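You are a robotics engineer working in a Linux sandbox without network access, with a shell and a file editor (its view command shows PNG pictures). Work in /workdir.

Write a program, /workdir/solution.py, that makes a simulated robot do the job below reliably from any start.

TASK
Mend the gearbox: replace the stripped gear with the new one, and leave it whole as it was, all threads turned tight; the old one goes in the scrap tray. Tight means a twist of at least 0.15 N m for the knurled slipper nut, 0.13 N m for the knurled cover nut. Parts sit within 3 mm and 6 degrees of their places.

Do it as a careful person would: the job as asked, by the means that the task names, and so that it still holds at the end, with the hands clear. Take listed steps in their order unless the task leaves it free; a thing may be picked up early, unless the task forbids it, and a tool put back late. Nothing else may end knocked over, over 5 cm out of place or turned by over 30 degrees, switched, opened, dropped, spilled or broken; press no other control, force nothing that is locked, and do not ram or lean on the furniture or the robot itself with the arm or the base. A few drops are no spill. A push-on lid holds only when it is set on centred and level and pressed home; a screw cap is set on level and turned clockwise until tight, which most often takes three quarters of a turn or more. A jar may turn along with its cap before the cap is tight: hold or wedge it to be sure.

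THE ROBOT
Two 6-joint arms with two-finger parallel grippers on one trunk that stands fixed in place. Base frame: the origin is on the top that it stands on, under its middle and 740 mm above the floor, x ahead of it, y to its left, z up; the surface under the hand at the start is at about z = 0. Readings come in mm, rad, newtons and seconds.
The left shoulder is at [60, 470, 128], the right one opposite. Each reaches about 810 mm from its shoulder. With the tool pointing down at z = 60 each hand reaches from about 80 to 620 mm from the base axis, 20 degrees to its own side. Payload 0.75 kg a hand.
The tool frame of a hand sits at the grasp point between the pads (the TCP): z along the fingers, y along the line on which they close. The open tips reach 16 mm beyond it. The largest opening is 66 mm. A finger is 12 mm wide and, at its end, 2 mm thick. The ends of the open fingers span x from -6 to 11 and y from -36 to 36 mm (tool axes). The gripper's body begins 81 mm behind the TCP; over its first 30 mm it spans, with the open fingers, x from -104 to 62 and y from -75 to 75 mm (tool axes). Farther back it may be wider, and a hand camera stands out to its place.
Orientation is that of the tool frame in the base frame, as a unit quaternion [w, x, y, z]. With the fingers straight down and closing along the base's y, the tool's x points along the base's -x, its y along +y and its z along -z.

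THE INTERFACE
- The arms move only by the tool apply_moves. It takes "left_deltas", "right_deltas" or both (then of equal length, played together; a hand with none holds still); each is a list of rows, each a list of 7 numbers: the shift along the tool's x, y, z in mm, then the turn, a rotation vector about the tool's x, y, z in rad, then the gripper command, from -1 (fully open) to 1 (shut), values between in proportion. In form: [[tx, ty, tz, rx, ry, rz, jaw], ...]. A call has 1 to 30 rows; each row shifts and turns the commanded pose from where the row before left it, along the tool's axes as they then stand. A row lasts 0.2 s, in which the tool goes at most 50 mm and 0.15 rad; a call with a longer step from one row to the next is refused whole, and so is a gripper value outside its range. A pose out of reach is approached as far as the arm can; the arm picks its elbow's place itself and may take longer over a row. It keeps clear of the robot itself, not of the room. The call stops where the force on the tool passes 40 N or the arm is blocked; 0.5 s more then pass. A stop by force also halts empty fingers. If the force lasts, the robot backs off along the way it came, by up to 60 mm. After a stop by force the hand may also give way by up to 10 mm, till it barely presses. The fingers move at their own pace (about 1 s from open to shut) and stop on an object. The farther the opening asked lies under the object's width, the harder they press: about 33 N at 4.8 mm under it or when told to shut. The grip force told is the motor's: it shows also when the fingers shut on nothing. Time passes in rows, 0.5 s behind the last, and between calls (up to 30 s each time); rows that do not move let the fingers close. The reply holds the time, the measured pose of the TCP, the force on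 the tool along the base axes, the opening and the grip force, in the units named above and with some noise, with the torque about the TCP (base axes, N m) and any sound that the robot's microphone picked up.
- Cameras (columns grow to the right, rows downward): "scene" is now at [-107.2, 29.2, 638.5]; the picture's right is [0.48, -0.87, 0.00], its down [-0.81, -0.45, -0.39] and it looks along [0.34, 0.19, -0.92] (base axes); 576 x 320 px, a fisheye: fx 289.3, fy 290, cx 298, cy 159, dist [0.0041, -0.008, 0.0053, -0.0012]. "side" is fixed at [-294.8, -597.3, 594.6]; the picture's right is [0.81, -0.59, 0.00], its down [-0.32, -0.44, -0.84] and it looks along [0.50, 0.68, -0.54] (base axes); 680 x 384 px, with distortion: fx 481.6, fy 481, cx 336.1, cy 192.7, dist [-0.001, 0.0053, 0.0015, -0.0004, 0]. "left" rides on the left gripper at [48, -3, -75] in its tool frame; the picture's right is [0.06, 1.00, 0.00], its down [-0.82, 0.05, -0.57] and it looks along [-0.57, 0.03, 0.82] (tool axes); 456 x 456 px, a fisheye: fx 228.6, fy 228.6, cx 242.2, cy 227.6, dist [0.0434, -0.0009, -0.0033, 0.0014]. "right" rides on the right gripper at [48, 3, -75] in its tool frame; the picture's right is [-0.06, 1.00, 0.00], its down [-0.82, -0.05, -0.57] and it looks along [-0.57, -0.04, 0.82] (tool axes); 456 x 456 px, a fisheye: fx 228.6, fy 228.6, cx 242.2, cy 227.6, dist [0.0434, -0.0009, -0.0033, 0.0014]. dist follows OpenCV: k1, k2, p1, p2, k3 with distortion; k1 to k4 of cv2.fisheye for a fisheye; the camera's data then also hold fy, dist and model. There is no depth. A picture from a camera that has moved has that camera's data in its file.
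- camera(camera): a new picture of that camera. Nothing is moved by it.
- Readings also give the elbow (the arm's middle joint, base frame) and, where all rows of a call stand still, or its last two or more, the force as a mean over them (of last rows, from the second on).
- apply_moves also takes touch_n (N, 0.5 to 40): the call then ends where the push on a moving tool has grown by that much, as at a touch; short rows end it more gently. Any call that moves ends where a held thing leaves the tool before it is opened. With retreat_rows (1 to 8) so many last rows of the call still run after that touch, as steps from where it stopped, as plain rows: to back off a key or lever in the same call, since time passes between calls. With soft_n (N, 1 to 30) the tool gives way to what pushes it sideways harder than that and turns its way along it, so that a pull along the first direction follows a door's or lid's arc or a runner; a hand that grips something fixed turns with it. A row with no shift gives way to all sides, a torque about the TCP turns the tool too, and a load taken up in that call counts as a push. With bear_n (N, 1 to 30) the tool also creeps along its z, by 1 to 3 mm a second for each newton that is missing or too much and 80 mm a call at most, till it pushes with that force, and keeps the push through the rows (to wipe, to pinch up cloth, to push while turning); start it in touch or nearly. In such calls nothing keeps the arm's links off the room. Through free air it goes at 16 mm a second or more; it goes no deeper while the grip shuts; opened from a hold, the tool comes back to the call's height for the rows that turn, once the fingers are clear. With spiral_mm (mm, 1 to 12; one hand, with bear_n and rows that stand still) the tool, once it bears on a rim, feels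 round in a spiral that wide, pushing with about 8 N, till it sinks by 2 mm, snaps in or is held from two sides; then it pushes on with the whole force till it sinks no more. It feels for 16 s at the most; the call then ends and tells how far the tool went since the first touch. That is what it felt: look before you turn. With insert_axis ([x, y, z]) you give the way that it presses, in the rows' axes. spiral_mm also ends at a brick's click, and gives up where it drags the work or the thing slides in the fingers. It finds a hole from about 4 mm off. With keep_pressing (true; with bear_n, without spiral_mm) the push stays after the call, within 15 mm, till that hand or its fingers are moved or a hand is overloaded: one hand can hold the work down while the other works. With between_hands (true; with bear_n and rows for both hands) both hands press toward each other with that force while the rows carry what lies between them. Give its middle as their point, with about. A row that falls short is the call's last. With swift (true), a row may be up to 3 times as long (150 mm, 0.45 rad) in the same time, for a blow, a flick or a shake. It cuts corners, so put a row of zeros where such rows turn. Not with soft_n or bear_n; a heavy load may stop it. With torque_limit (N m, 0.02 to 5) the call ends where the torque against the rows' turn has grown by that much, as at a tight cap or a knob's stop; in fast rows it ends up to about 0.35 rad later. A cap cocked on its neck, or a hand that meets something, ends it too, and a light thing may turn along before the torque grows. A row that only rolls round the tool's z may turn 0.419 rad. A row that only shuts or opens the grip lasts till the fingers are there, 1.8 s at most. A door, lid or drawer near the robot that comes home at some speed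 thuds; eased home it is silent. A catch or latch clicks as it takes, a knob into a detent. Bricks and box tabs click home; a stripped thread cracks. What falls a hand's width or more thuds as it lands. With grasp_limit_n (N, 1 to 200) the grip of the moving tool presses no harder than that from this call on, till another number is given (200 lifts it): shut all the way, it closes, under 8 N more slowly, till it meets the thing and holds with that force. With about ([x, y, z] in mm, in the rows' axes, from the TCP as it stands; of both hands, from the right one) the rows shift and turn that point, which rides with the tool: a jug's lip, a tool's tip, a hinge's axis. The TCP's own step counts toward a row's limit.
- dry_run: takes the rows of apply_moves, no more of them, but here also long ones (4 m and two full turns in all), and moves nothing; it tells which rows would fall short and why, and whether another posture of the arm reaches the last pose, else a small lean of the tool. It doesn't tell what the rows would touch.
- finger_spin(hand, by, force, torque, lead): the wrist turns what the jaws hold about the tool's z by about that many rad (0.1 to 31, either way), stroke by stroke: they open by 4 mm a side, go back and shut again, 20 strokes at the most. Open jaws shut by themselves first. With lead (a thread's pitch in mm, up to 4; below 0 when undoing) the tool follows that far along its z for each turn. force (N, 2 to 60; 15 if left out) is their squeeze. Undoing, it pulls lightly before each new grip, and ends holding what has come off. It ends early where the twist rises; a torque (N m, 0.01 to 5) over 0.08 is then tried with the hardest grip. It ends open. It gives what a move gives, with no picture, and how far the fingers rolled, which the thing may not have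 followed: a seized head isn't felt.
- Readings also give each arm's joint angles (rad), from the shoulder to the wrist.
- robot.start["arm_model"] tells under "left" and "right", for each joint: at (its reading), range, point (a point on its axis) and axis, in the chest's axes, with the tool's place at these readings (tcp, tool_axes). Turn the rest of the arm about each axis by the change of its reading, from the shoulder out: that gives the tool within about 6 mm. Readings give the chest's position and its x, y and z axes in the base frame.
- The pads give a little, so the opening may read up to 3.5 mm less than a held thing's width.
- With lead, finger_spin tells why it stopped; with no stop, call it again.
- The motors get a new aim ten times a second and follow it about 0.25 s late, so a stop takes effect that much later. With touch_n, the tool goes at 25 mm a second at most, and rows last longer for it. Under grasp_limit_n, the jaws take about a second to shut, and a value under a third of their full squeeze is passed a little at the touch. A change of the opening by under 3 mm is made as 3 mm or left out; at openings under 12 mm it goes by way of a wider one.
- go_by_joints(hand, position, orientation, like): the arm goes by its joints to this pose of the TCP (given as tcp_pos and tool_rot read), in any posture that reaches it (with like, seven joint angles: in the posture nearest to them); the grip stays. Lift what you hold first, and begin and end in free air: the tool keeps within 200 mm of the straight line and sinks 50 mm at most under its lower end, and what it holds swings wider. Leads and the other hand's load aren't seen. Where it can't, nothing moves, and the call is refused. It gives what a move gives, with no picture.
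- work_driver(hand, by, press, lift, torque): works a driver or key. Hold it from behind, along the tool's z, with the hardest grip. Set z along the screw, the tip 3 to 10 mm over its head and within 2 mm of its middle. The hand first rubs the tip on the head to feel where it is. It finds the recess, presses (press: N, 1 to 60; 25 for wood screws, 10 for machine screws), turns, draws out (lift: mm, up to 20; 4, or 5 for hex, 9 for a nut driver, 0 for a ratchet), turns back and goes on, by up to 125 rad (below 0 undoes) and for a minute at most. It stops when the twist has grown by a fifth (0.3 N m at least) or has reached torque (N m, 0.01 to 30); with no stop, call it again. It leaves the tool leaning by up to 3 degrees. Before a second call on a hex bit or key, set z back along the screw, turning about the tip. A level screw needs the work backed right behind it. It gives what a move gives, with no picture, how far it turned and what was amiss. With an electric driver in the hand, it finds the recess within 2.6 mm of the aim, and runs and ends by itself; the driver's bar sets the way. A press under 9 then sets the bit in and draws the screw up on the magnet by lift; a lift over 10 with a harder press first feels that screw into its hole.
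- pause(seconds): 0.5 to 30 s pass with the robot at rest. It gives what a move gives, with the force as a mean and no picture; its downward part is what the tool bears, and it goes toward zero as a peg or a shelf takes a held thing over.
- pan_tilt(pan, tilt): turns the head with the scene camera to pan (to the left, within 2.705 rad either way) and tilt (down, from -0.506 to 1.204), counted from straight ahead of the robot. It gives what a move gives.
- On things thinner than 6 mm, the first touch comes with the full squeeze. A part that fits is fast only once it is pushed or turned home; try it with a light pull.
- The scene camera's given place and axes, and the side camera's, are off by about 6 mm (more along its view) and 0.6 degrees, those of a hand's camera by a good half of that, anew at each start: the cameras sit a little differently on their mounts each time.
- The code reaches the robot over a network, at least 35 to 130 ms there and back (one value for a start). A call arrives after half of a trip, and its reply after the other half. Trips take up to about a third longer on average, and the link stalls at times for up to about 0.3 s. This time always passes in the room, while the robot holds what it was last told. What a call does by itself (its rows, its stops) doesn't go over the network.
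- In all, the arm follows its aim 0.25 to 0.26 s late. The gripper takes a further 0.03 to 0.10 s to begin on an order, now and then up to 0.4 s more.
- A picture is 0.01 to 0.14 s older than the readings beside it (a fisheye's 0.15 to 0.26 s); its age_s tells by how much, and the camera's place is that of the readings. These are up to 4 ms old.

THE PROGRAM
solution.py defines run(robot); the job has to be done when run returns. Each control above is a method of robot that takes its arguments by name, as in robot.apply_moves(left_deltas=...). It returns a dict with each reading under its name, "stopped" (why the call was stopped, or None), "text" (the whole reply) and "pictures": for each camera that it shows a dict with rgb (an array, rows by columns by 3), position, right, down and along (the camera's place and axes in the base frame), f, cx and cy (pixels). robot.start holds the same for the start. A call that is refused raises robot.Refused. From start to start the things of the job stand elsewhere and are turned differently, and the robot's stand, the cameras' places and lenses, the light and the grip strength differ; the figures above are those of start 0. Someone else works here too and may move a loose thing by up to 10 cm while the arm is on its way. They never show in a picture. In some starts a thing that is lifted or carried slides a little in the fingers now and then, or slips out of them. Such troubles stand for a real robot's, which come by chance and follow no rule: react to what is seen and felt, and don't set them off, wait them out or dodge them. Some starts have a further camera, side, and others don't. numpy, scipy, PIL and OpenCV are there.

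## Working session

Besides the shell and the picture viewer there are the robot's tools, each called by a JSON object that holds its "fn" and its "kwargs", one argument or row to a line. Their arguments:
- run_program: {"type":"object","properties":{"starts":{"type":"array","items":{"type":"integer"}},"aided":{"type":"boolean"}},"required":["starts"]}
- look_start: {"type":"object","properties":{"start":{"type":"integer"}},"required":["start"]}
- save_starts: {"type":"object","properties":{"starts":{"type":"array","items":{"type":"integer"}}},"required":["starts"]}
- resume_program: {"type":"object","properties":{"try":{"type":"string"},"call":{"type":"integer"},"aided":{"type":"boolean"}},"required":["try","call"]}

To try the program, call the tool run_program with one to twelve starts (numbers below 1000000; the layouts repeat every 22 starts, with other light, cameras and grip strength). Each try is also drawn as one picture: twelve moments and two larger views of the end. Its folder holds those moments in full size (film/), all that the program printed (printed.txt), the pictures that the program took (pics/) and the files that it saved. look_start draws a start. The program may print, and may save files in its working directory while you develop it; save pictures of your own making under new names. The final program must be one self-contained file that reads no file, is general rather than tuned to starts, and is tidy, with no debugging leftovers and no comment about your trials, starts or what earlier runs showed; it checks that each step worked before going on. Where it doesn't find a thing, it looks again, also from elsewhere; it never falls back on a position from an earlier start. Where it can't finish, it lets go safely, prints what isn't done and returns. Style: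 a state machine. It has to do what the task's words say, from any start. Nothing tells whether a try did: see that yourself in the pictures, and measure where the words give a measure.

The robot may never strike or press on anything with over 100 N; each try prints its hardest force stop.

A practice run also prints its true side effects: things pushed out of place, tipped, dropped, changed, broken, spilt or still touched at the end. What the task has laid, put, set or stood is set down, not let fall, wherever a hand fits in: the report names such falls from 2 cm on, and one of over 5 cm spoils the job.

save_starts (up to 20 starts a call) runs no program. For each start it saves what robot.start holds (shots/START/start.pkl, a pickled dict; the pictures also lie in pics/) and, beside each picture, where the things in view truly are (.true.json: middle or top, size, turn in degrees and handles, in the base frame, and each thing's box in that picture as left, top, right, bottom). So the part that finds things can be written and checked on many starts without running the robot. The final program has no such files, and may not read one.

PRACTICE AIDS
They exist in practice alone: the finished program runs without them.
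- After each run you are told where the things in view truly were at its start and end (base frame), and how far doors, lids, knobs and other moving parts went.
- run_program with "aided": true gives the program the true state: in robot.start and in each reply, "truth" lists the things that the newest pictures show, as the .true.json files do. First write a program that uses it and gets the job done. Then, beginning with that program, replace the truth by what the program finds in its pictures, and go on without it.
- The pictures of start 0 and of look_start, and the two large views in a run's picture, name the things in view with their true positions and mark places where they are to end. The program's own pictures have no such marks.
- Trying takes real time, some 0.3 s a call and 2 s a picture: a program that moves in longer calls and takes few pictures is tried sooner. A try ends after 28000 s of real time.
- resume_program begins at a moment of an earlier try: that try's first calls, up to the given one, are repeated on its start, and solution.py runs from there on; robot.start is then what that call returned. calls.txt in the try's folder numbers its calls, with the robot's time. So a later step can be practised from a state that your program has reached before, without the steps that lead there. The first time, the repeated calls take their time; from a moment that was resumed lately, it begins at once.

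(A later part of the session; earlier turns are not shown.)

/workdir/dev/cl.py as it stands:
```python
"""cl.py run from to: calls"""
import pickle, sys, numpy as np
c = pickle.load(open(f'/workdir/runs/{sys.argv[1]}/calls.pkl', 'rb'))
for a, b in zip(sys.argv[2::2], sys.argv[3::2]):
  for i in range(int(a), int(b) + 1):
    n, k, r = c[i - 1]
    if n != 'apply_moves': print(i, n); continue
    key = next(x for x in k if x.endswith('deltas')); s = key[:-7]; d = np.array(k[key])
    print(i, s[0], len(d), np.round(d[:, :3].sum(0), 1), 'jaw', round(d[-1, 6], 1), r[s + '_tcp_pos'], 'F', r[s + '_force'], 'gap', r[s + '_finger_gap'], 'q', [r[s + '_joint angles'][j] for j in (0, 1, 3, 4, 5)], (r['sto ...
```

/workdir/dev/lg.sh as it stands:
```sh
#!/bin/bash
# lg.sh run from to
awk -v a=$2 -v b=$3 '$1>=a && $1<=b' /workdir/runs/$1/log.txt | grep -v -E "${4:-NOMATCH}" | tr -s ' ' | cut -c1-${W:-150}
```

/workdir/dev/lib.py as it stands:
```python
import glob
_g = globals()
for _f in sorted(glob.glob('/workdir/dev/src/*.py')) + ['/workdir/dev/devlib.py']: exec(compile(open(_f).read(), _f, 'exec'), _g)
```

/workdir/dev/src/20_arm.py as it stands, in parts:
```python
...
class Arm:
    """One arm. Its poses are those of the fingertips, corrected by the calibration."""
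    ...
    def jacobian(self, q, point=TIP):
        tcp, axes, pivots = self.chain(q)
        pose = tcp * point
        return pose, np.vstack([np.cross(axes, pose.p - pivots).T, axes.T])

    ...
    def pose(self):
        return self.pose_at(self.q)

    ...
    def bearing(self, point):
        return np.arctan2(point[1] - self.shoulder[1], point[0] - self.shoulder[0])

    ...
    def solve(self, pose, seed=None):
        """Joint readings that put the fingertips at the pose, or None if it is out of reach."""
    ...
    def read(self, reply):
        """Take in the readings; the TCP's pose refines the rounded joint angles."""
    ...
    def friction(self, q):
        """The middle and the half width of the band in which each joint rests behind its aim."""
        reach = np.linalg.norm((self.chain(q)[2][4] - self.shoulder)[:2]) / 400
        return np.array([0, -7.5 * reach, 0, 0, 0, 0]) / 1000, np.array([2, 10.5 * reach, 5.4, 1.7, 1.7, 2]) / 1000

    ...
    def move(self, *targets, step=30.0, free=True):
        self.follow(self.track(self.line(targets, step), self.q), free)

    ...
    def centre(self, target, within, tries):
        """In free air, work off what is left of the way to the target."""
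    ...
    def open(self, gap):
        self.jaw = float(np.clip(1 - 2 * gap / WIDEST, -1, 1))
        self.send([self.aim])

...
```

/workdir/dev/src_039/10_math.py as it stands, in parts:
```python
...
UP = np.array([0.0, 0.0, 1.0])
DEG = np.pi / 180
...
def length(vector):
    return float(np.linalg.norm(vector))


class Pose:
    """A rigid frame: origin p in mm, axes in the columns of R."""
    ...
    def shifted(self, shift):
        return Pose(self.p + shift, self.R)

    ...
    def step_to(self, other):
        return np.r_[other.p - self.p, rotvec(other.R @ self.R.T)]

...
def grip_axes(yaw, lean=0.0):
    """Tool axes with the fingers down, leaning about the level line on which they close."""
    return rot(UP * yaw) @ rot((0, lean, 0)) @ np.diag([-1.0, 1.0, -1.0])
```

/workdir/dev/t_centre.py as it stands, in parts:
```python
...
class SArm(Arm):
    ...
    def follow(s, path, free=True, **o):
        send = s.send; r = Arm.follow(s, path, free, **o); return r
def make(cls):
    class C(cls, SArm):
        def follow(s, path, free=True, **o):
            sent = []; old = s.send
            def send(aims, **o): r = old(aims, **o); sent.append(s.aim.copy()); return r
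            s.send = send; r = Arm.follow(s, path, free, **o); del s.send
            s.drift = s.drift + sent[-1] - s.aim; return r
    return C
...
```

```bash
cd /workdir/dev; W=150 ./lg.sh 040_start120 280 490 "tint|box |press " | head -80
```

```text
 287 grasp felt -0.9 miss [-0.3 1.2 -0.9 -0.2 0.0 0.0] gap 18.6 32.9
 289 held 42/46 [-0.6 0.8 -0.0] [-2.5 -0.0 3.0] tilt 0.5 gap 18.6 foot 140.5 T[193, -16] y-61 t0 z[141.0, 152.0]
 289 grip right [30.0 0.0 0.0] onward True
 289 == set_down pressure plate t=605
 291 held 42/46 [-0.0 0.0 0.0] [-2.5 0.0 3.0] tilt 0.7 gap 18.6 foot 26.3 T[283, 17] y67 t1 z[27.0, 38.0]
 297 loose 57/63 [-2.0 -0.4 0.0] [275.7 13.4 0.0] T[281, 14] y67 t0 z[0.0, 11.0]
 297 == take_off friction disc t=622
 305 grasp felt 0.0 miss [0.2 -0.3 0.1 -0.0 -0.1 -0.1] gap 39.9 33.4
 306 !! 306 apply_moves stopped in row 6 (right hand): the held thing left the tool; the commanded pose is now the measured one ['stopped in row 6 (ri
 306 TROUBLE stopped in row 6 (right hand): the held thing left the tool; the commanded pose is now the measured one
 306 grip right [30.0 0.0 0.0] onward True
 306 == recover friction disc t=640
 309 == find friction disc t=647
 312 rise 38/39 39/40 35/39 8/39 0.8 T[193, -15] y-62 t0 z[86.0, 90.0]
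 312 == take_off friction disc t=653
 321 grasp felt 0.0 miss [-0.0 0.7 1.0 0.4 -0.2 0.1] gap 39.9 33.0
 323 held 43/44 [0.2 0.5 0.0] [-1.2 -0.0 -2.5] tilt 1.1 gap 39.9 foot 139.5 T[194, -14] y-62 t0 z[140.0, 144.0]
 323 grip right [30.0 0.0 0.0] onward True
 323 == set_down friction disc t=673
 325 held 36/44 [0.0 -0.2 0.0] [-1.2 -0.2 -2.5] tilt 1.0 gap 39.9 foot 35.9 T[281, 17] y80 t1 z[36.0, 41.0]
 331 loose 50/54 [0.8 -0.0 0.0] [277.1 12.4 11.2] T[282, 13] y80 t0 z[11.0, 15.0]
 331 == take_off stripped gear t=690
 339 grasp felt 0.0 miss [-0.0 -0.4 0.7 0.3 0.1 -0.0] gap 54.3 32.9
 341 held 56/63 [-0.1 -0.3 0.0] [-1.0 0.0 -2.8] tilt 0.8 gap 54.3 foot 139.6 T[193, -16] y-61 t1 z[139.0, 152.0]
 341 grip right [30.0 0.0 0.0] onward False
 341 == set_down stripped gear t=711
 343 held 58/63 [-0.2 -0.1 -0.0] [-1.1 -0.1 -2.8] tilt 0.5 gap 54.3 foot 134.3 T[216, -300] y-26 t0 z[135.0, 147.0]
 343 tray 30/35 [0.9 -0.9 -0.1]
 350 loose 70/73 [-0.2 3.1 0.0] [205.6 -299.8 4.0] T[215, -298] y-26 t0 z[4.0, 16.0]
 350 == pick_up new gear t=729
 354 loose 68/73 [0.8 0.5 0.0] [169.3 238.2 5.8] T[171, 240] y-85 t0 z[6.0, 18.0]
 356 loose 66/73 [0.2 0.2 0.0] [169.5 238.4 5.8] T[171, 240] y-85 t0 z[6.0, 18.0]
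 360 grasp felt -0.2 miss [-0.6 -0.2 3.3 0.8 0.7 -0.4] gap 54.7 32.7
 362 held 60/65 [-0.0 -0.5 0.0] [-1.1 0.1 -0.0] tilt 0.2 gap 54.7 foot 25.9 T[171, 241] y-86 t0 z[26.0, 38.0]
 362 grip left [0.0 0.0 0.0] onward False
 362 == put_on new gear t=751
 364 held 57/65 [0.3 -0.1 0.0] [-0.8 0.0 -0.0] tilt 1.1 gap 54.7 foot 142.6 T[193, -14] y-81 t1 z[143.0, 156.0]
 366 held 55/64 [-0.0 0.1 -0.0] [-0.8 0.1 -0.0] tilt 0.5 gap 54.7 foot 139.7 T[193, -15] y-82 t1 z[140.0, 153.0]
 386 rise 46/51 46/51 30/46 26/48 0.5 T[193, -15] y-82 t0 z[74.0, 86.0]
 386 == pick_up friction disc t=791
 389 loose 50/54 [-0.0 -1.6 0.0] [277.0 10.8 11.2] T[282, 13] y80 t0 z[11.0, 15.0]
 391 loose 46/54 [-0.0 -0.1 0.0] [277.0 10.8 11.2] T[282, 13] y80 t0 z[11.0, 15.0]
 395 grasp felt 0.0 miss [0.0 -1.0 0.9 -0.2 0.1 -0.0] gap 39.1 32.9
 397 held 29/44 29/44 [-0.1 0.1 0.0] [-0.2 -0.2 -2.6] tilt 1.0 gap 39.1 foot 28.9 T[282, 13] y81 t0 z[28.0, 32.0]
 397 grip left [0.0 0.0 0.0] onward False
 397 == put_on friction disc t=810
 399 held 25/44 25/44 [-0.2 0.2 0.0] [-0.4 -0.0 -2.6] tilt 1.3 gap 39.1 foot 140.8 T[194, -17] y129 t1 z[139.0, 144.0]
 401 held 29/44 29/44 [0.2 0.1 0.0] [-0.2 0.0 -2.5] tilt 1.9 gap 39.1 foot 136.8 T[193, -14] y129 t1 z[136.0, 141.0]
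 418 rise 31/32 16/32 11/36 14/37 -2.6 T[193, -15] y128 t0 z[86.0, 90.0]
 418 == pick_up pressure plate t=844
 421 ! sight_loose it is not where it was [(0, 68), (5, 68)]
 421 TROUBLE it is not where it was
 421 grip left [0.0 0.0 0.0] onward False
 421 == recover pressure plate t=852
 423 == find pressure plate t=859
 426 == pick_up pressure plate t=866
 429 loose 48/68 49/68 [-0.1 1.3 0.0] [269.5 69.7 0.0] T[274, 71] y67 t0 z[0.0, 11.0]
 431 loose 53/61 [0.5 0.0 0.0] [269.9 69.8 0.0] T[274, 71] y67 t0 z[0.0, 11.0]
 436 grasp felt -0.9 miss [0.1 0.5 -0.8 0.4 0.2 -0.2] gap 18.6 33.3
 438 held 43/47 [-0.4 0.0 -0.0] [-0.9 -0.0 3.2] tilt 0.2 gap 18.6 foot 20.0 T[274, 72] y68 t0 z[20.0, 32.0]
 438 grip left [0.0 0.0 0.0] onward False
 438 == put_on pressure plate t=888
 440 held 36/48 37/48 [0.1 0.1 -0.0] [-0.8 0.0 3.2] tilt 0.4 gap 18.6 foot 142.1 T[194, -13] y-65 t1 z[142.0, 154.0]
 442 held 38/47 [-0.1 0.1 -0.0] [-0.9 0.1 3.2] tilt 0.6 gap 18.6 foot 141.0 T[193, -13] y-66 t1 z[141.0, 153.0]
 456 rise 31/38 33/39 16/42 9/37 -0.1 T[193, -15] y-66 t0 z[90.0, 101.0]
 456 == pick_up spring t=921
 460 loose 27/32 [-0.1 0.0 0.0] [135.9 -252.2 0.0] T[144, -252] y111 t0 z[0.0, 13.0]
 462 ! sight_loose it is not where it was [(32, 32)]
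 462 TROUBLE it is not where it was
 462 grip right [30.0 0.0 0.0] onward False
 462 == recover spring t=938
 465 == find spring t=946
 468 == pick_up spring t=952
 471 loose 31/32 [0.1 0.5 0.0] [135.9 -252.3 -0.0] T[144, -252] y111 t0 z[0.0, 13.0]
 473 loose 26/32 [-0.0 -0.2 0.0] [135.9 -252.5 -0.0] T[144, -252] y111 t0 z[0.0, 13.0]
 476 grasp felt 0.0 miss [-0.6 -0.7 -0.6 -0.2 -0.2 -0.3] gap 13.7 32.7
 478 held 16/19 [0.0 0.2 0.0] [-0.7 -0.7 1.9] tilt 0.1 gap 13.7 foot 20.8 T[143, -253] y111 t0 z[21.0, 34.0]
 478 grip right [30.0 0.0 0.0] onward False
 478 == put_on spring t=970
 481 held 17/19 [0.1 0.6 -0.0] [-0.6 -0.1 1.9] tilt 0.7 gap 13.7 foot 138.6 T[195, -16] y-81 t1 z[138.0, 151.0]
```

```bash
cd /workdir/dev; python cl.py 040_start35 1030 1038 586 589 602 604; W=130 ./lg.sh 040_start35 608 640 "tint|box" | head -20; python cl.py 040_start124 285 289 296 299; python cl.py 040_start120 305 307;  W=130 ./lg.sh 040_start120 462 462
```

```text
1030 camera
1031 r 6 [ 0.6 -0.2 -4.5] jaw 0.0 [424.4, -52.8, 144.1] F [7.0, 8.6, 3.7] gap 31.4 q [0.845, 0.757, 0.684, 0.023, 1.665] 
1032 r 4 [0.1 0.1 2.4] jaw 0.0 [424.2, -53.1, 143.8] F [-6.9, -8.0, -4.4] gap 31.4 q [0.845, 0.763, 0.675, 0.023, 1.674] 
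1033 r 4 [-0.2 -0.9  1.1] jaw 0.0 [425.3, -52.1, 145.4] F [5.2, 4.8, 4.5] gap 31.4 q [0.845, 0.763, 0.67, 0.023, 1.67] 
1034 r 4 [0.5 0.9 2.8] jaw 0.0 [426.0, -51.3, 138.8] F [7.2, 8.2, 3.6] gap 31.4 q [0.845, 0.77, 0.679, 0.023, 1.66] 
1035 r 4 [ 0.4  1.5 -2.1] jaw 0.0 [424.3, -53.1, 135.5] F [14.1, 14.2, 3.3] gap 31.4 q [0.845, 0.77, 0.689, 0.023, 1.663] 
1036 r 4 [-0.2 -0.2 -4.5] jaw 0.0 [424.1, -53.6, 145.0] F [3.3, 3.1, 0.2] gap 31.4 q [0.845, 0.75, 0.693, 0.021, 1.66] 
1037 r 4 [-0.5 -0.6  2.7] jaw 0.0 [423.9, -53.8, 145.4] F [-6.9, -8.2, -5.0] gap 31.4 q [0.845, 0.75, 0.691, 0.021, 1.662] 
1038 r 1 [0. 0. 0.] jaw 1.0 [424.0, -52.7, 148.8] F [1.5, 1.2, 2.6] gap 0.0 q [0.845, 0.75, 0.681, 0.021, 1.667] 
586 r 5 [ 0.4 -1.1  3.3] jaw 0.0 [423.9, -52.6, 148.6] F [4.6, 5.1, 0.5] gap 31.4 q [0.881, 0.777, 0.635, -0.075, 1.707] 
587 r 1 [0. 0. 0.] jaw 1.0 [424.2, -52.2, 148.7] F [11.7, 13.8, 7.3] gap 21.8 q [0.881, 0.775, 0.637, -0.077, 1.703] 
588 r 15 [-2.4 -0.5  0.5] jaw 1.0 [431.2, -65.3, 150.5] F [-4.0, -3.5, 0.5] gap 0.0 q [0.831, 0.728, 0.716, -0.005, 1.66] stopped in row 9 (
589 r 1 [-0.1 -0.   0. ] jaw 0.0 [432.5, -65.7, 150.6] F [-5.3, -6.1, -3.0] gap 31.8 q [0.827, 0.728, 0.716, -0.003, 1.656] 
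602 r 1 [0. 0. 0.] jaw 1.0 [424.3, -52.3, 147.1] F [7.6, 10.0, 5.5] gap 21.5 q [0.883, 0.787, 0.62, -0.082, 1.716] 
603 r 15 [-2.  -0.5  1.3] jaw 1.0 [426.1, -58.3, 150.6] F [-5.3, -5.1, -2.1] gap 0.0 q [0.853, 0.703, 0.761, -0.028, 1.611] stopped in row 7 (
604 r 1 [-0.1 -0.1 -0. ] jaw 0.0 [426.5, -57.5, 149.7] F [-6.1, -6.4, -3.7] gap 31.8 q [0.855, 0.703, 0.768, -0.028, 1.602] 
 614 grasp felt 0.0 miss [-0.5 0.4 0.7 0.1 -0.0 0.3] gap 21.5 33.6
 615 turn 2.60 rise 7.88 twist 0.01 gap 21.5 grip 33.0 [-8.8, -9.6, 0.4] 
 616 press -7.0 -> -4.7 [-1.2, -1.6, -2.7]
 617 press -7.0 -> -6.4 [-5.9, -7.7, -4.7]
 620 held 34/37 [1.1 0.3 -0.1] [-1.0 0.3 3.2] tilt 1.3 gap 21.5 foot 144.9 T[428, -53] y147 t2 z[145.0, 157.0]
 620 grip right [5.6 -3.0 2.6] onward True
 620 == set_down slipper nut t=1018
 622 held 35/37 [-0.3 -0.2 0.0] [-1.3 0.1 3.2] tilt 1.2 gap 21.5 foot 23.1 T[338, -110] y136 t0 z[22.0, 33.0]
 624 press 5.0 -> 4.1 foot 3.4 off [-91.0 -56.6] [0.1, 0.1, -1.6]
 625 press 5.0 -> 1.7 foot 1.7 off [-91.6 -57.1] [-3.8, -4.0, 0.1]
 626 press 5.0 -> 0.1 foot 1.6 off [-91.4 -57.0] [-3.5, -3.4, 2.9]
 629 loose 46/46 [-0.4 1.1 0.0] [332.1 -112.5 0.0] T[334, -113] y136 t0 z[0.0, 11.0]
 629 == take_off collar t=1035
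 639 grasp felt 0.0 miss [-0.1 -0.2 1.3 0.1 -0.3 -0.1] gap 18.5 33.1
285 camera
286 r 6 [-1.4 -0.5 13.3] jaw -0.6 [182.8, 63.4, 97.6] F [-3.1, -10.1, -1.5] gap 54.0 q [1.312, 0.689, 0.967, 0.091, 1.429] 
287 r 4 [0.5 0.8 0.3] jaw -0.6 [183.0, 63.9, 97.5] F [0.0, -2.9, 2.6] gap 54.3 q [1.312, 0.695, 0.956, 0.091, 1.435] 
288 r 1 [0. 0. 0.] jaw 1.0 [181.1, 61.6, 97.7] F [-2.7, -9.9, 4.8] gap 45.6 q [1.314, 0.693, 0.96, 0.089, 1.447] 
289 r 1 [0. 0. 0.] jaw -0.6 [181.3, 63.3, 98.0] F [-4.1, -10.6, -1.3] gap 53.6 q [1.314, 0.693, 0.96, 0.089, 1.438] 
296 r 7 [-1.8 -0.5 10.4] jaw -0.6 [181.4, 64.4, 101.1] F [-1.5, -9.2, -4.6] gap 53.6 q [1.316, 0.688, 0.956, 0.087, 1.438] 
297 r 4 [-0.6  0.2  1.3] jaw -0.6 [181.7, 65.2, 98.4] F [1.1, 5.9, 0.3] gap 53.6 q [1.316, 0.688, 0.965, 0.087, 1.421] 
298 r 4 [-0.6 -0.6 -0.1] jaw -0.6 [181.6, 64.6, 97.5] F [3.8, 14.3, 3.4] gap 53.6 q [1.316, 0.684, 0.976, 0.087, 1.415] 
299 r 1 [0. 0. 0.] jaw 1.0 [181.8, 64.3, 98.2] F [1.2, 4.7, -0.2] gap 39.5 q [1.316, 0.684, 0.976, 0.087, 1.417] 
305 r 1 [0. 0. 0.] jaw 1.0 [187.9, -5.4, 102.1] F [-0.5, -3.9, 0.1] gap 39.9 q [1.306, 0.433, 1.388, -0.01, 1.262] 
306 r 16 [ -0.3   3.4 -56.2] jaw 1.0 [190.0, -6.3, 125.4] F [-1.1, -4.3, 0.4] gap 7.6 q [1.3, 0.415, 1.333, -0.009, 1.337] stopped in row 6 (
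307 r 1 [-0.1  0.1 -0. ] jaw 1.0 [190.0, -6.2, 125.4] F [-0.9, -3.4, -0.6] gap 7.6 q [1.302, 0.415, 1.333, -0.009, 1.337] 
 462 tint [ 1. 18.5 4. ] 0.153
 462 ! sight_loose it is not where it was [(32, 32)]
 462 TROUBLE it is not where it was
 462 grip right [30.0 0.0 0.0] onward False
 462 == recover spring t=938
```

```bash
cd /workdir/dev; cat > t_centre3.py <<'E'
src = open('t_centre.py').read(); exec(src.split("class Old")[0])
def send(s, aims, **o):
    s.calls += 1; kk = np.exp(rng.normal(0, NOISE, 6))
    for a in aims:
        sag, band = Arm.friction(s, s.q); rest = a + s.drift - sag + s.bias; band = band * s.k * kk
        s.q = np.clip(s.q, rest - band, rest + band); s.aim = a
    s.drift = s.drift + rng.normal(0, 2e-4, 6); return True
SArm.send = send
class Old:
    def go(s, t, w): Arm.centre(s, t, w, 6)
def new(cost, otol, drop, lead=.75, tries=6, ztol=1.2):
    class New:
        def go(self, target, within):
            weight = 1 / np.array([within, within, ztol] + [otol] * 3)
            for _ in range(tries):
                at, J = self.jacobian(self.q + self.offset); miss = at.step_to(target)
                if length(miss[:2]) < within and abs(miss[2]) < ztol and length(miss[3:]) < 0.014 * max(1, otol / .014): return
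                A = J * weight[:, None]; gains = np.linalg.norm(A, axis=0); slip = np.array(cost)
                for _ in range(2):
                    step = np.linalg.solve(A.T @ A + np.diag((slip * gains) ** 2), A.T @ (miss * weight))
                    slip = np.where(np.abs(step) * gains < drop, 1e3, slip)
                self.follow([self.q + step], lead=lead)
    return New
for NOISE in (.15,):
 for name, cls in (('old', Old), ('.35 .02 .4', new([.1, .35, .15, .1, .1, .1], .02, .4)), ('.35 .02 .6', new([.1, .35, .15, .1, .1, .1], .02, .6)), ('.2 .02 .5', new([.1, .2, .2, .1, .1, .1], .02, .5)), ('.3all .02 .5', new([.3] * 6, .02, .5)), ('.2all .014 .5', new([.2] * 6, .014, .5)), ('.2all .02 .5', new([.2] * 6, .02, .5)), ('.2all z1.6', new([.2] * 6, .02, .5, ztol=1.6))):
  for w in (.9, .6):
    out = ''
    for p, lean in (((240, 70, 125), -4.5), ((200, -20, 90), 0), ((280, -250, 5), 0)):
        rng = np.random.default_rng(1); M = []
        for i in range(150):
            a = make(cls)(r, 'right'); t = Pose(p, grip_axes(a.bearing(p) + (0 if lean else rng.uniform(-2, 2)), lean * DEG)); a.calls = 0
            a.k = np.exp(rng.normal(.05, .25, 6)); a.bias = rng.normal(0, 1, 6) * np.array([.5, 3, 2, .7, .7, .5]) / 1000; a.drift = np.zeros(6)
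            a.q = a.solve(t.shifted(UP * (12 if i % 2 else 2) + rng.normal(0, 1.3, 3))); a.aim = a.q.copy()
            a.move(t, step=5); a.go(t, w); m = a.pose.step_to(t); M.append([length(m[:2]), abs(m[2]), length(m[3:]) / DEG, a.calls - 1])
        M = np.array(M); out += f' | q{a.q[2]:.2f} xy {np.percentile(M[:, 0], 95):.1f} z {np.percentile(M[:, 1], 95):.1f} {M[:, 1].max():.1f} o {np.percentile(M[:, 2], 95):.1f} n {M[:, 3].mean():.1f}'
    print(f'{name:13}', w, out)
E
time OMP_NUM_THREADS=1 python t_centre3.py
```

```text
old           0.9  | q0.59 xy 0.7 z 1.5 2.6 o 0.2 n 1.7 | q1.38 xy 0.8 z 1.1 1.9 o 0.2 n 1.2 | q2.20 xy 0.8 z 1.1 1.2 o 0.2 n 0.9
old           0.6  | q0.59 xy 0.6 z 1.8 3.3 o 0.2 n 1.8 | q1.37 xy 0.6 z 1.1 2.5 o 0.2 n 1.7 | q2.20 xy 0.6 z 1.1 1.2 o 0.2 n 1.5
.35 .02 .4    0.9  | q0.58 xy 0.7 z 1.1 1.2 o 0.3 n 1.1 | q1.36 xy 0.8 z 1.1 1.8 o 0.4 n 1.1 | q2.20 xy 0.9 z 1.0 1.1 o 0.3 n 0.9
.35 .02 .4    0.6  | q0.58 xy 0.6 z 1.1 1.2 o 0.3 n 1.4 | q1.36 xy 0.6 z 1.1 1.2 o 0.4 n 1.4 | q2.20 xy 0.6 z 1.0 1.1 o 0.3 n 1.4
.35 .02 .6    0.9  | q0.59 xy 0.8 z 1.1 1.2 o 0.3 n 1.0 | q1.37 xy 0.8 z 1.2 1.2 o 0.4 n 1.1 | q2.20 xy 0.8 z 1.0 1.2 o 0.3 n 1.1
.35 .02 .6    0.6  | q0.60 xy 0.6 z 1.1 1.2 o 0.3 n 1.4 | q1.37 xy 0.6 z 1.1 1.6 o 0.3 n 1.5 | q2.20 xy 0.6 z 1.0 1.1 o 0.3 n 1.7
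.2 .02 .5     0.9  | q0.59 xy 0.7 z 1.2 1.8 o 0.2 n 1.7 | q1.36 xy 0.8 z 1.1 1.9 o 0.2 n 1.1 | q2.20 xy 0.8 z 1.0 1.1 o 0.2 n 0.9
.2 .02 .5     0.6  | q0.58 xy 0.6 z 1.4 2.0 o 0.2 n 2.0 | q1.37 xy 0.6 z 1.1 2.1 o 0.2 n 1.6 | q2.21 xy 0.6 z 0.9 1.3 o 0.3 n 1.2
.3all .02 .5  0.9  | q0.59 xy 0.7 z 1.9 3.4 o 0.2 n 1.8 | q1.37 xy 0.8 z 1.2 2.4 o 0.2 n 1.4 | q2.20 xy 0.9 z 1.0 1.2 o 0.2 n 1.0
.3all .02 .5  0.6  | q0.59 xy 0.6 z 1.8 4.6 o 0.2 n 2.0 | q1.38 xy 0.6 z 1.2 2.8 o 0.2 n 1.8 | q2.21 xy 0.7 z 1.1 1.5 o 0.3 n 1.7
.2all .014 .5 0.9  | q0.59 xy 0.7 z 1.2 3.0 o 0.2 n 1.6 | q1.36 xy 0.8 z 1.2 2.6 o 0.2 n 1.3 | q2.20 xy 0.8 z 1.0 1.1 o 0.2 n 0.9
.2all .014 .5 0.6  | q0.58 xy 0.6 z 1.2 3.2 o 0.2 n 1.9 | q1.37 xy 0.6 z 1.2 2.6 o 0.2 n 1.7 | q2.20 xy 0.6 z 1.1 1.3 o 0.2 n 1.5
.2all .02 .5  0.9  | q0.59 xy 0.7 z 1.2 3.0 o 0.2 n 1.7 | q1.37 xy 0.8 z 1.2 1.7 o 0.2 n 1.2 | q2.20 xy 0.8 z 1.0 1.2 o 0.2 n 0.9
.2all .02 .5  0.6  | q0.58 xy 0.6 z 1.2 3.2 o 0.2 n 1.9 | q1.38 xy 0.6 z 1.1 1.5 o 0.2 n 1.6 | q2.20 xy 0.6 z 1.0 1.2 o 0.2 n 1.7
.2all z1.6    0.9  | q0.59 xy 0.8 z 1.6 1.8 o 0.2 n 1.2 | q1.36 xy 0.8 z 1.4 2.6 o 0.3 n 1.1 | q2.20 xy 0.8 z 1.1 1.5 o 0.2 n 0.8
.2all z1.6    0.6  | q0.59 xy 0.5 z 1.6 4.8 o 0.2 n 1.5 | q1.37 xy 0.6 z 1.5 1.6 o 0.2 n 1.4 | q2.20 xy 0.6 z 1.1 1.6 o 0.3 n 1.3
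real	0m32.804s
user	0m32.714s
sys	0m0.056s
```

```bash
cd /workdir/dev; ls; ls src; wc -l src/*; cat build.sh; cat /tmp/e1.py; cat src/00*.py src/10_math.py src/20_arm.py
```

```text
ba0.py
build.sh
cal.py
cam.py
cl.py
devlib.py
dv.py
em0.py
fg0.py
fg1.py
fit0.py
fr1.py
fr2.py
fr3.py
fr4.py
fr5.py
fr6.py
fr7.py
fr8.py
fv.py
harness.py
inject.py
kf0.py
kin.py
lay.py
lg.sh
lib.py
m.py
ov1.py
pm0.py
pm1.py
pv.py
r35.py
rep.py
rep2.py
rep3.py
rep4.py
sheet.py
src
src_038
src_039
src_old
st0.py
st1.py
st2.py
t_centre.py
t_centre2.py
t_centre3.py
t_leaf.py
t_mock.py
t_plan.py
t_scene.py
t_scene2.py
t_x3.py
x1.py
x2.py
x3.py
10_math.py
20_arm.py
30_vision.py
40_models.py
50_survey.py
60_plan.py
70_job.py
   99 src/10_math.py
  274 src/20_arm.py
  372 src/30_vision.py
  133 src/40_models.py
   85 src/50_survey.py
  253 src/60_plan.py
  579 src/70_job.py
 1795 total
#!/bin/bash
# build.sh extra files...
cd /workdir/dev; cat src/*.py "$@" > /workdir/solution.py
import re
def sub(fn, a, b, n=1):
    s = open('/workdir/dev/src/' + fn).read(); assert s.count(a) >= 1, (fn, a); assert n == 0 or s.count(a) == n, (fn, a, s.count(a))
    open('/workdir/dev/src/' + fn, 'w').write(s.replace(a, b))
"""Replace the stripped gear of the gearbox with the new one.

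The scene camera finds the things roughly. The hand cameras then calibrate the arms against them and
guide every grip. A state machine takes the parts off one by one, lays them on the table, swaps the
gear and builds the stack up again. Lengths are in mm, angles in rad.
"""
import time
from collections import Counter, namedtuple
from contextlib import suppress
from itertools import islice, product

import cv2
import numpy as np
from scipy.ndimage import gaussian_filter, gaussian_filter1d, map_coordinates
from scipy.optimize import least_squares
from scipy.spatial.transform import Rotation

UP = np.array([0.0, 0.0, 1.0])
DEG = np.pi / 180


class Trouble(Exception):
    """A step did not work."""


class Moved(Trouble):
    """One of the large things is not where it was."""


# ---------------------------------------------------------------- geometry

def rot(vector):
    return cv2.Rodrigues(np.asarray(vector, float))[0]


def rotvec(matrix):
    return cv2.Rodrigues(np.ascontiguousarray(matrix))[0].ravel()


def wrap(angle):
    return (angle + np.pi) % (2 * np.pi) - np.pi


def nearest_rotation(matrix):
    u, _, vt = np.linalg.svd(matrix)
    return u @ vt


def length(vector):
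    return float(np.linalg.norm(vector))


class Pose:
    """A rigid frame: origin p in mm, axes in the columns of R."""

    def __init__(self, p=(0, 0, 0), R=None):
        self.p = np.array(p, float)
        self.R = np.eye(3) if R is None else R

    @staticmethod
    def upright(x, y, z=0.0, yaw=0.0):
        return Pose((x, y, z), rot(UP * yaw))

    def __mul__(self, other):
        return Pose(self.p + self.R @ other.p, self.R @ other.R)

    def __call__(self, points):
        return np.asarray(points, float) @ self.R.T + self.p

    def inv(self):
        return Pose(-self.R.T @ self.p, self.R.T)

    def shifted(self, shift):
        return Pose(self.p + shift, self.R)

    def nudged(self, step):
        """Shifted by step[:3] and turned about its own origin by step[3:], in the outer axes."""
        return Pose(self.p + step[:3], rot(step[3:]) @ self.R)

    def turned(self, angle, centre):
        """Turned about the upright through the centre."""
        turn = rot(UP * angle)
        return Pose(centre + turn @ (self.p - centre), turn @ self.R)

    def step_to(self, other):
        return np.r_[other.p - self.p, rotvec(other.R @ self.R.T)]

    @property
    def yaw(self):
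        return np.arctan2(-self.R[0, 1], self.R[1, 1])

    @property
    def tilt(self):
        return np.arccos(min(1.0, abs(self.R[2, 2])))


def grip_axes(yaw, lean=0.0):
    """Tool axes with the fingers down, leaning about the level line on which they close."""
    return rot(UP * yaw) @ rot((0, lean, 0)) @ np.diag([-1.0, 1.0, -1.0])


# ---------------------------------------------------------------- the arms

JOINTS = [0, 1, 3, 4, 5, 6]
TIP = Pose((2.5, 0, 16))        # the middle between the fingertips, from the TCP
WRIST = Pose((-2.5, 0, -216))   # from the fingertips
WIDEST = 66.0
FULL_GRIP = 200
BASE_TURN_LIMIT = 1.33          # beyond it the arm would meet the trunk
WRIST_REACH = 596.0
CRANK = 11.3 * DEG


class Arm:
    """One arm. Its poses are those of the fingertips, corrected by the calibration."""

    def __init__(self, robot, side):
        self.robot, self.side = robot, side
        model = robot.start['arm_model'][side]
        chest = np.array(robot.start['chest position'], float)
        self.home = np.array(model['at'])[JOINTS]
        self.range = np.array(model['range'])[JOINTS]
        self.axes = np.array(model['axis'])[JOINTS]
        self.axes /= np.linalg.norm(self.axes, axis=1)[:, None]
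        self.pivots = np.array(model['point'])[JOINTS] + chest
        self.tool = Pose(model['tcp'] + chest, nearest_rotation(np.array(model['tool_axes']).T))
        self.shoulder = self.pivots[1]
        self.sign = np.sign(self.shoulder[1])
        self.offset = np.zeros(6)       # true joint angles less the read ones
        self.mount = None               # the camera's pose from the fingertips
        self.rest = Pose((290, self.sign * 385, 250), grip_axes(-self.sign * 0.35))
        self.jaw, self.stalled = -1.0, False
        self.read(robot.start)
        self.aim, self.sent = self.q.copy(), self.tcp

    # -- kinematics

    def chain(self, q):
        """The TCP's pose at joint angles q, and each joint's axis and pivot."""
        R, t = np.eye(3), np.zeros(3)
        axes, pivots = np.empty((6, 3)), np.empty((6, 3))
        for i, turn in enumerate(q - self.home):
            axes[i], pivots[i] = R @ self.axes[i], R @ self.pivots[i] + t
            R = R @ rot(self.axes[i] * turn)
            t = pivots[i] - R @ self.pivots[i]
        return Pose(t, R) * self.tool, axes, pivots

    def jacobian(self, q, point=TIP):
        tcp, axes, pivots = self.chain(q)
        pose = tcp * point
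        return pose, np.vstack([np.cross(axes, pose.p - pivots).T, axes.T])

    def pose_at(self, q):
        return self.chain(q + self.offset)[0] * TIP

    @property
    def pose(self):
        return self.pose_at(self.q)

    def links(self, q):
        """Points along the upper arm, which is cranked at the elbow, and along the forearm."""
        _, axes, (_, shoulder, elbow, _, wrist, _) = self.chain(q + self.offset)
        crank = shoulder + 0.98 * rot(-CRANK * axes[1]) @ (elbow - shoulder)
        return np.vstack([np.linspace(shoulder, crank, 20), np.linspace(elbow, wrist, 14)])

    def bearing(self, point):
        return np.arctan2(point[1] - self.shoulder[1], point[0] - self.shoulder[0])

    def roll(self, pose):
        """How far the hand is turned at the pose from pointing away from the shoulder."""
        return wrap(pose.yaw - self.bearing(pose(WRIST.p)))

    def turn_to(self, target):
        """The turn about the upright from the hand's pose to the target, by the way that the wrist allows."""
        at = self.pose
        return self.roll(target) + self.bearing(target(WRIST.p)) - self.roll(at) - self.bearing(at(WRIST.p))

    def spare(self, pose):
        """How far inside the arm's reach the pose lies."""
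        wrist = pose(WRIST.p)
        out = length((wrist - self.shoulder)[:2])
        base_turn = -self.sign * self.bearing(wrist) - self.offset[0]
        return min((BASE_TURN_LIMIT - base_turn) * out, WRIST_REACH - length(wrist - self.shoulder), out - 120)

    def solve(self, pose, seed=None):
        """Joint readings that put the fingertips at the pose, or None if it is out of reach."""
        if self.spare(pose) < -15:
            return None
        if seed is None:
            q = np.array([-self.sign * self.bearing(pose(WRIST.p)), 0.3, 1.1, 0, 1.7, 0])
            tcp, axes, _ = self.chain(q)
            q[5] = rotvec(pose.R @ tcp.R.T) @ axes[5]
        else:
            q = seed + self.offset
        for _ in range(40):
            at, J = self.jacobian(q)
            step = np.linalg.lstsq(J, at.step_to(pose), rcond=None)[0]
            size = np.abs(step).max()
            q += step * min(1.0, 0.3 / (size + 1e-12))
            if size < 1e-5:
                q -= self.offset
                return q if self.within_range(q) else None
        return None

    def within_range(self, q):
        return np.all(q > self.range[:, 0] + 0.03) and np.all(q < self.range[:, 1] - 0.03)

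    def read(self, reply):
        """Take in the readings; the TCP's pose refines the rounded joint angles."""
        self.reply = reply
        w, x, y, z = reply[self.side + '_tool_rot']
        self.tcp = Pose(reply[self.side + '_tcp_pos'], Rotation.from_quat([x, y, z, w]).as_matrix())
        q = np.array(reply[self.side + '_joint angles'])[JOINTS]
        at, J = self.jacobian(q, Pose())
        weight = 1 / np.array([0.12] * 3 + [0.001] * 3)
        system = np.vstack([J * weight[:, None], np.eye(6) / 0.0006])
        self.q = q + np.linalg.lstsq(system, np.r_[at.step_to(self.tcp) * weight, np.zeros(6)], rcond=None)[0]
        self.gap, self.borne = reply[self.side + '_finger_gap'], reply[self.side + '_force'][2]
        self.twist = -self.tcp.R[:, 2] @ reply[self.side + '_torque']      # counterclockwise from above

    # -- motion

    def friction(self, q):
        """The middle and the half width of the band in which each joint rests behind its aim."""
        reach = np.linalg.norm((self.chain(q)[2][4] - self.shoulder)[:2]) / 400
        return np.array([0, -7.5 * reach, 0, 0, 0, 0]) / 1000, np.array([2, 10.5 * reach, 5.4, 1.7, 1.7, 2]) / 1000

    def send(self, aims, **options):
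        """Play joint aims, a row each, or more where the step is long. False after a stop on torque."""
        rows, aim, longest = [], self.aim, 0.43 if options.get('swift') else 0.145
        for goal in aims:
            step = self.chain(aim)[0].step_to(self.chain(goal)[0])
            count = int(max(length(step[:3]) / 45, length(step[3:]) / longest)) + 1
            rows += [aim + (goal - aim) * (i + 1) / count for i in range(count)]
            aim = goal
        for first in range(0, len(rows), 30):
            deltas = []
            for aim in rows[first:first + 30]:
                tcp = self.chain(aim)[0]
                step = self.sent.inv() * tcp
                deltas.append([float(v) for v in (*step.p, *rotvec(step.R), self.jaw)])
                self.aim, self.sent = aim, tcp
            self.read(self.robot.apply_moves(**{self.side + '_deltas': deltas}, **options))
            stopped = self.reply['stopped']
            if stopped:
                self.aim, self.sent = self.q.copy(), self.tcp
                if 'torque' not in stopped:
                    raise Trouble(stopped)
                return False
        return True

    def follow(self, path, free=True, lead=1.0, **options):
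        """Run through joint readings, with the aim led by (a share of) the friction of each joint that moves.

        In free air, where the arm stops tells how far the command has drifted from our record of it.
        """
        steps = np.diff([self.q, *path], axis=0)
        aims, way, steady = [], np.zeros(6), np.zeros(6)
        for i, q in enumerate(path):
            ahead = steps[i:i + 3].sum(0)
            now = np.where(np.abs(ahead) > 3e-4, np.sign(ahead), way)
            steady = np.where(now * way < 0, -3, steady + 1)
            way = now
            sag, band = self.friction(q)
            band = band * lead
            aims.append(q + sag + way * band)
        aims += aims[-1:] * (3 if np.abs(steps.sum(0)).max() > 0.02 else 2)
        done = self.send(aims + [q + sag], **options)
        if done and free:
            lag = q + way * band - self.q
            drift = np.where((steady > 0) & (way != 0), 0.75 * (lag - way * band), lag - np.clip(lag, -band, band))
            self.aim = self.aim - drift
            self.sent = self.chain(self.aim)[0]
        return done

    def track(self, poses, q):
        """Joint readings for the poses, each near the ones before and the first near q, if it is given."""
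        path = []
        for pose in poses:
            q = self.solve(pose, q)
            if q is None:
                raise Trouble(f'the {self.side} hand cannot reach {np.round(pose.p)}')
            path.append(q)
        return path

    def line(self, targets, step, start=None):
        """Poses on the way through the targets; the wrist goes straight and the hand keeps its lean."""
        poses, at = [], start or self.pose
        for target in targets:
            first, last = at(WRIST.p), target(WRIST.p)
            turn = self.roll(target) + self.bearing(last) - self.roll(at) - self.bearing(first)
            tilt = rotvec(rot(-UP * turn) @ target.R @ at.R.T)
            count = int(max(length(target.p - at.p) / step, abs(turn) / 0.13, length(tilt) / 0.1)) + 1
            for share in np.arange(1, count + 1) / count:
                axes = rot(UP * turn * share) @ rot(tilt * share) @ at.R
                poses.append(Pose(first + (last - first) * share, axes) * WRIST.inv())
            at = target
        return poses

    def swing(self, poses, first):
        """Joint readings that change evenly from the first ones, through those of the poses."""
        path = [first]
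        for q in (self.track([pose], None)[0] for pose in poses):
            path += list(np.linspace(path[-1], q, int(np.abs(q - path[-1]).max() / 0.08) + 2)[1:])
        return path[1:]

    def move(self, *targets, step=30.0, free=True):
        self.follow(self.track(self.line(targets, step), self.q), free)

    def at_height(self, z, pose=None):
        """The pose at that height, or as high as the arm reaches there."""
        pose = pose or self.pose
        lowest = min(z, pose.p[2])
        while z > lowest and self.spare(Pose([*pose.p[:2], z], pose.R)) < 0:
            z -= 2
        return Pose([*pose.p[:2], z], pose.R)

    def centre(self, target, within, tries):
        """In free air, work off what is left of the way to the target."""
        for _ in range(tries):
            at, J = self.jacobian(self.q + self.offset)
            miss = at.step_to(target)
            if length(miss[:3]) > 11:
                raise Trouble(f'something is in the way of the {self.side} hand')
            if length(miss[:2]) < within and abs(miss[2]) < 1.2 and length(miss[3:]) < 0.014:
                return
            step = np.linalg.solve(J, miss)
            step[3:] *= np.abs(step[3:]) > 0.007
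            miss[2] *= abs(miss[2]) > 0.8
            step[:3] = np.linalg.solve(J[:3, :3], miss[:3] - J[:3, 3:] @ step[3:])
            step[:3] *= np.abs(step[:3]) * np.linalg.norm(J[:3, :3], axis=0) > within / 1.8
            self.follow([self.q + step], lead=0.75)

    def press(self, depth):
        """Sink by the soft shoulder joint alone, which bears with a few newtons at most. Gives the way made."""
        at, J = self.jacobian(self.q + self.offset)
        step = np.eye(6)[1] * -depth / J[2, 1]
        self.follow([self.q + step * share for share in (1 / 3, 2 / 3, 1)], free=False)
        return at.p[2] - self.pose.p[2]

    def turn(self, angle, centre, step, rise=0.0, free=False, **options):
        """Turn the hand about the upright through the centre. Gives the angle made."""
        at = self.pose
        step = min(step, max(0.135, 7 / length((at(WRIST.p) - centre)[:2])))
        count = int(abs(angle) / step) + 1
        shares = np.arange(1, count + 1) / count
        poses = [at.turned(angle * share, centre).shifted(UP * rise * share) for share in shares]
        self.stalled = not self.follow(self.track(poses, self.q), free, swift=step > 0.135, **options)
        return -self.turn_to(at)

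    def wring(self, angle, centre):
        """Turn clockwise about the upright through the centre in small steps. Yields the twist after each."""
        at = self.pose
        for q in self.track([at.turned(-turn, centre) for turn in np.arange(0.04, angle, 0.04)], self.q):
            self.send([q + self.friction(q)[0]])
            yield self.twist

    def open(self, gap):
        self.jaw = float(np.clip(1 - 2 * gap / WIDEST, -1, 1))
        self.send([self.aim])

    def shut(self, force=FULL_GRIP):
        self.jaw = 1.0
        self.send([self.aim], grasp_limit_n=force)

    def look(self):
        time.sleep(0.2)
        shot = Shot(self.robot.camera(camera=self.side)['pictures'][self.side])
        if self.mount is None:
            self.mount = (self.tcp * TIP).inv() * shot.camera
        shot.camera = self.pose * self.mount
        shot.mask_hand(self.mount, self.gap)
        return shotcat: 'src/00*.py': No such file or directory
```

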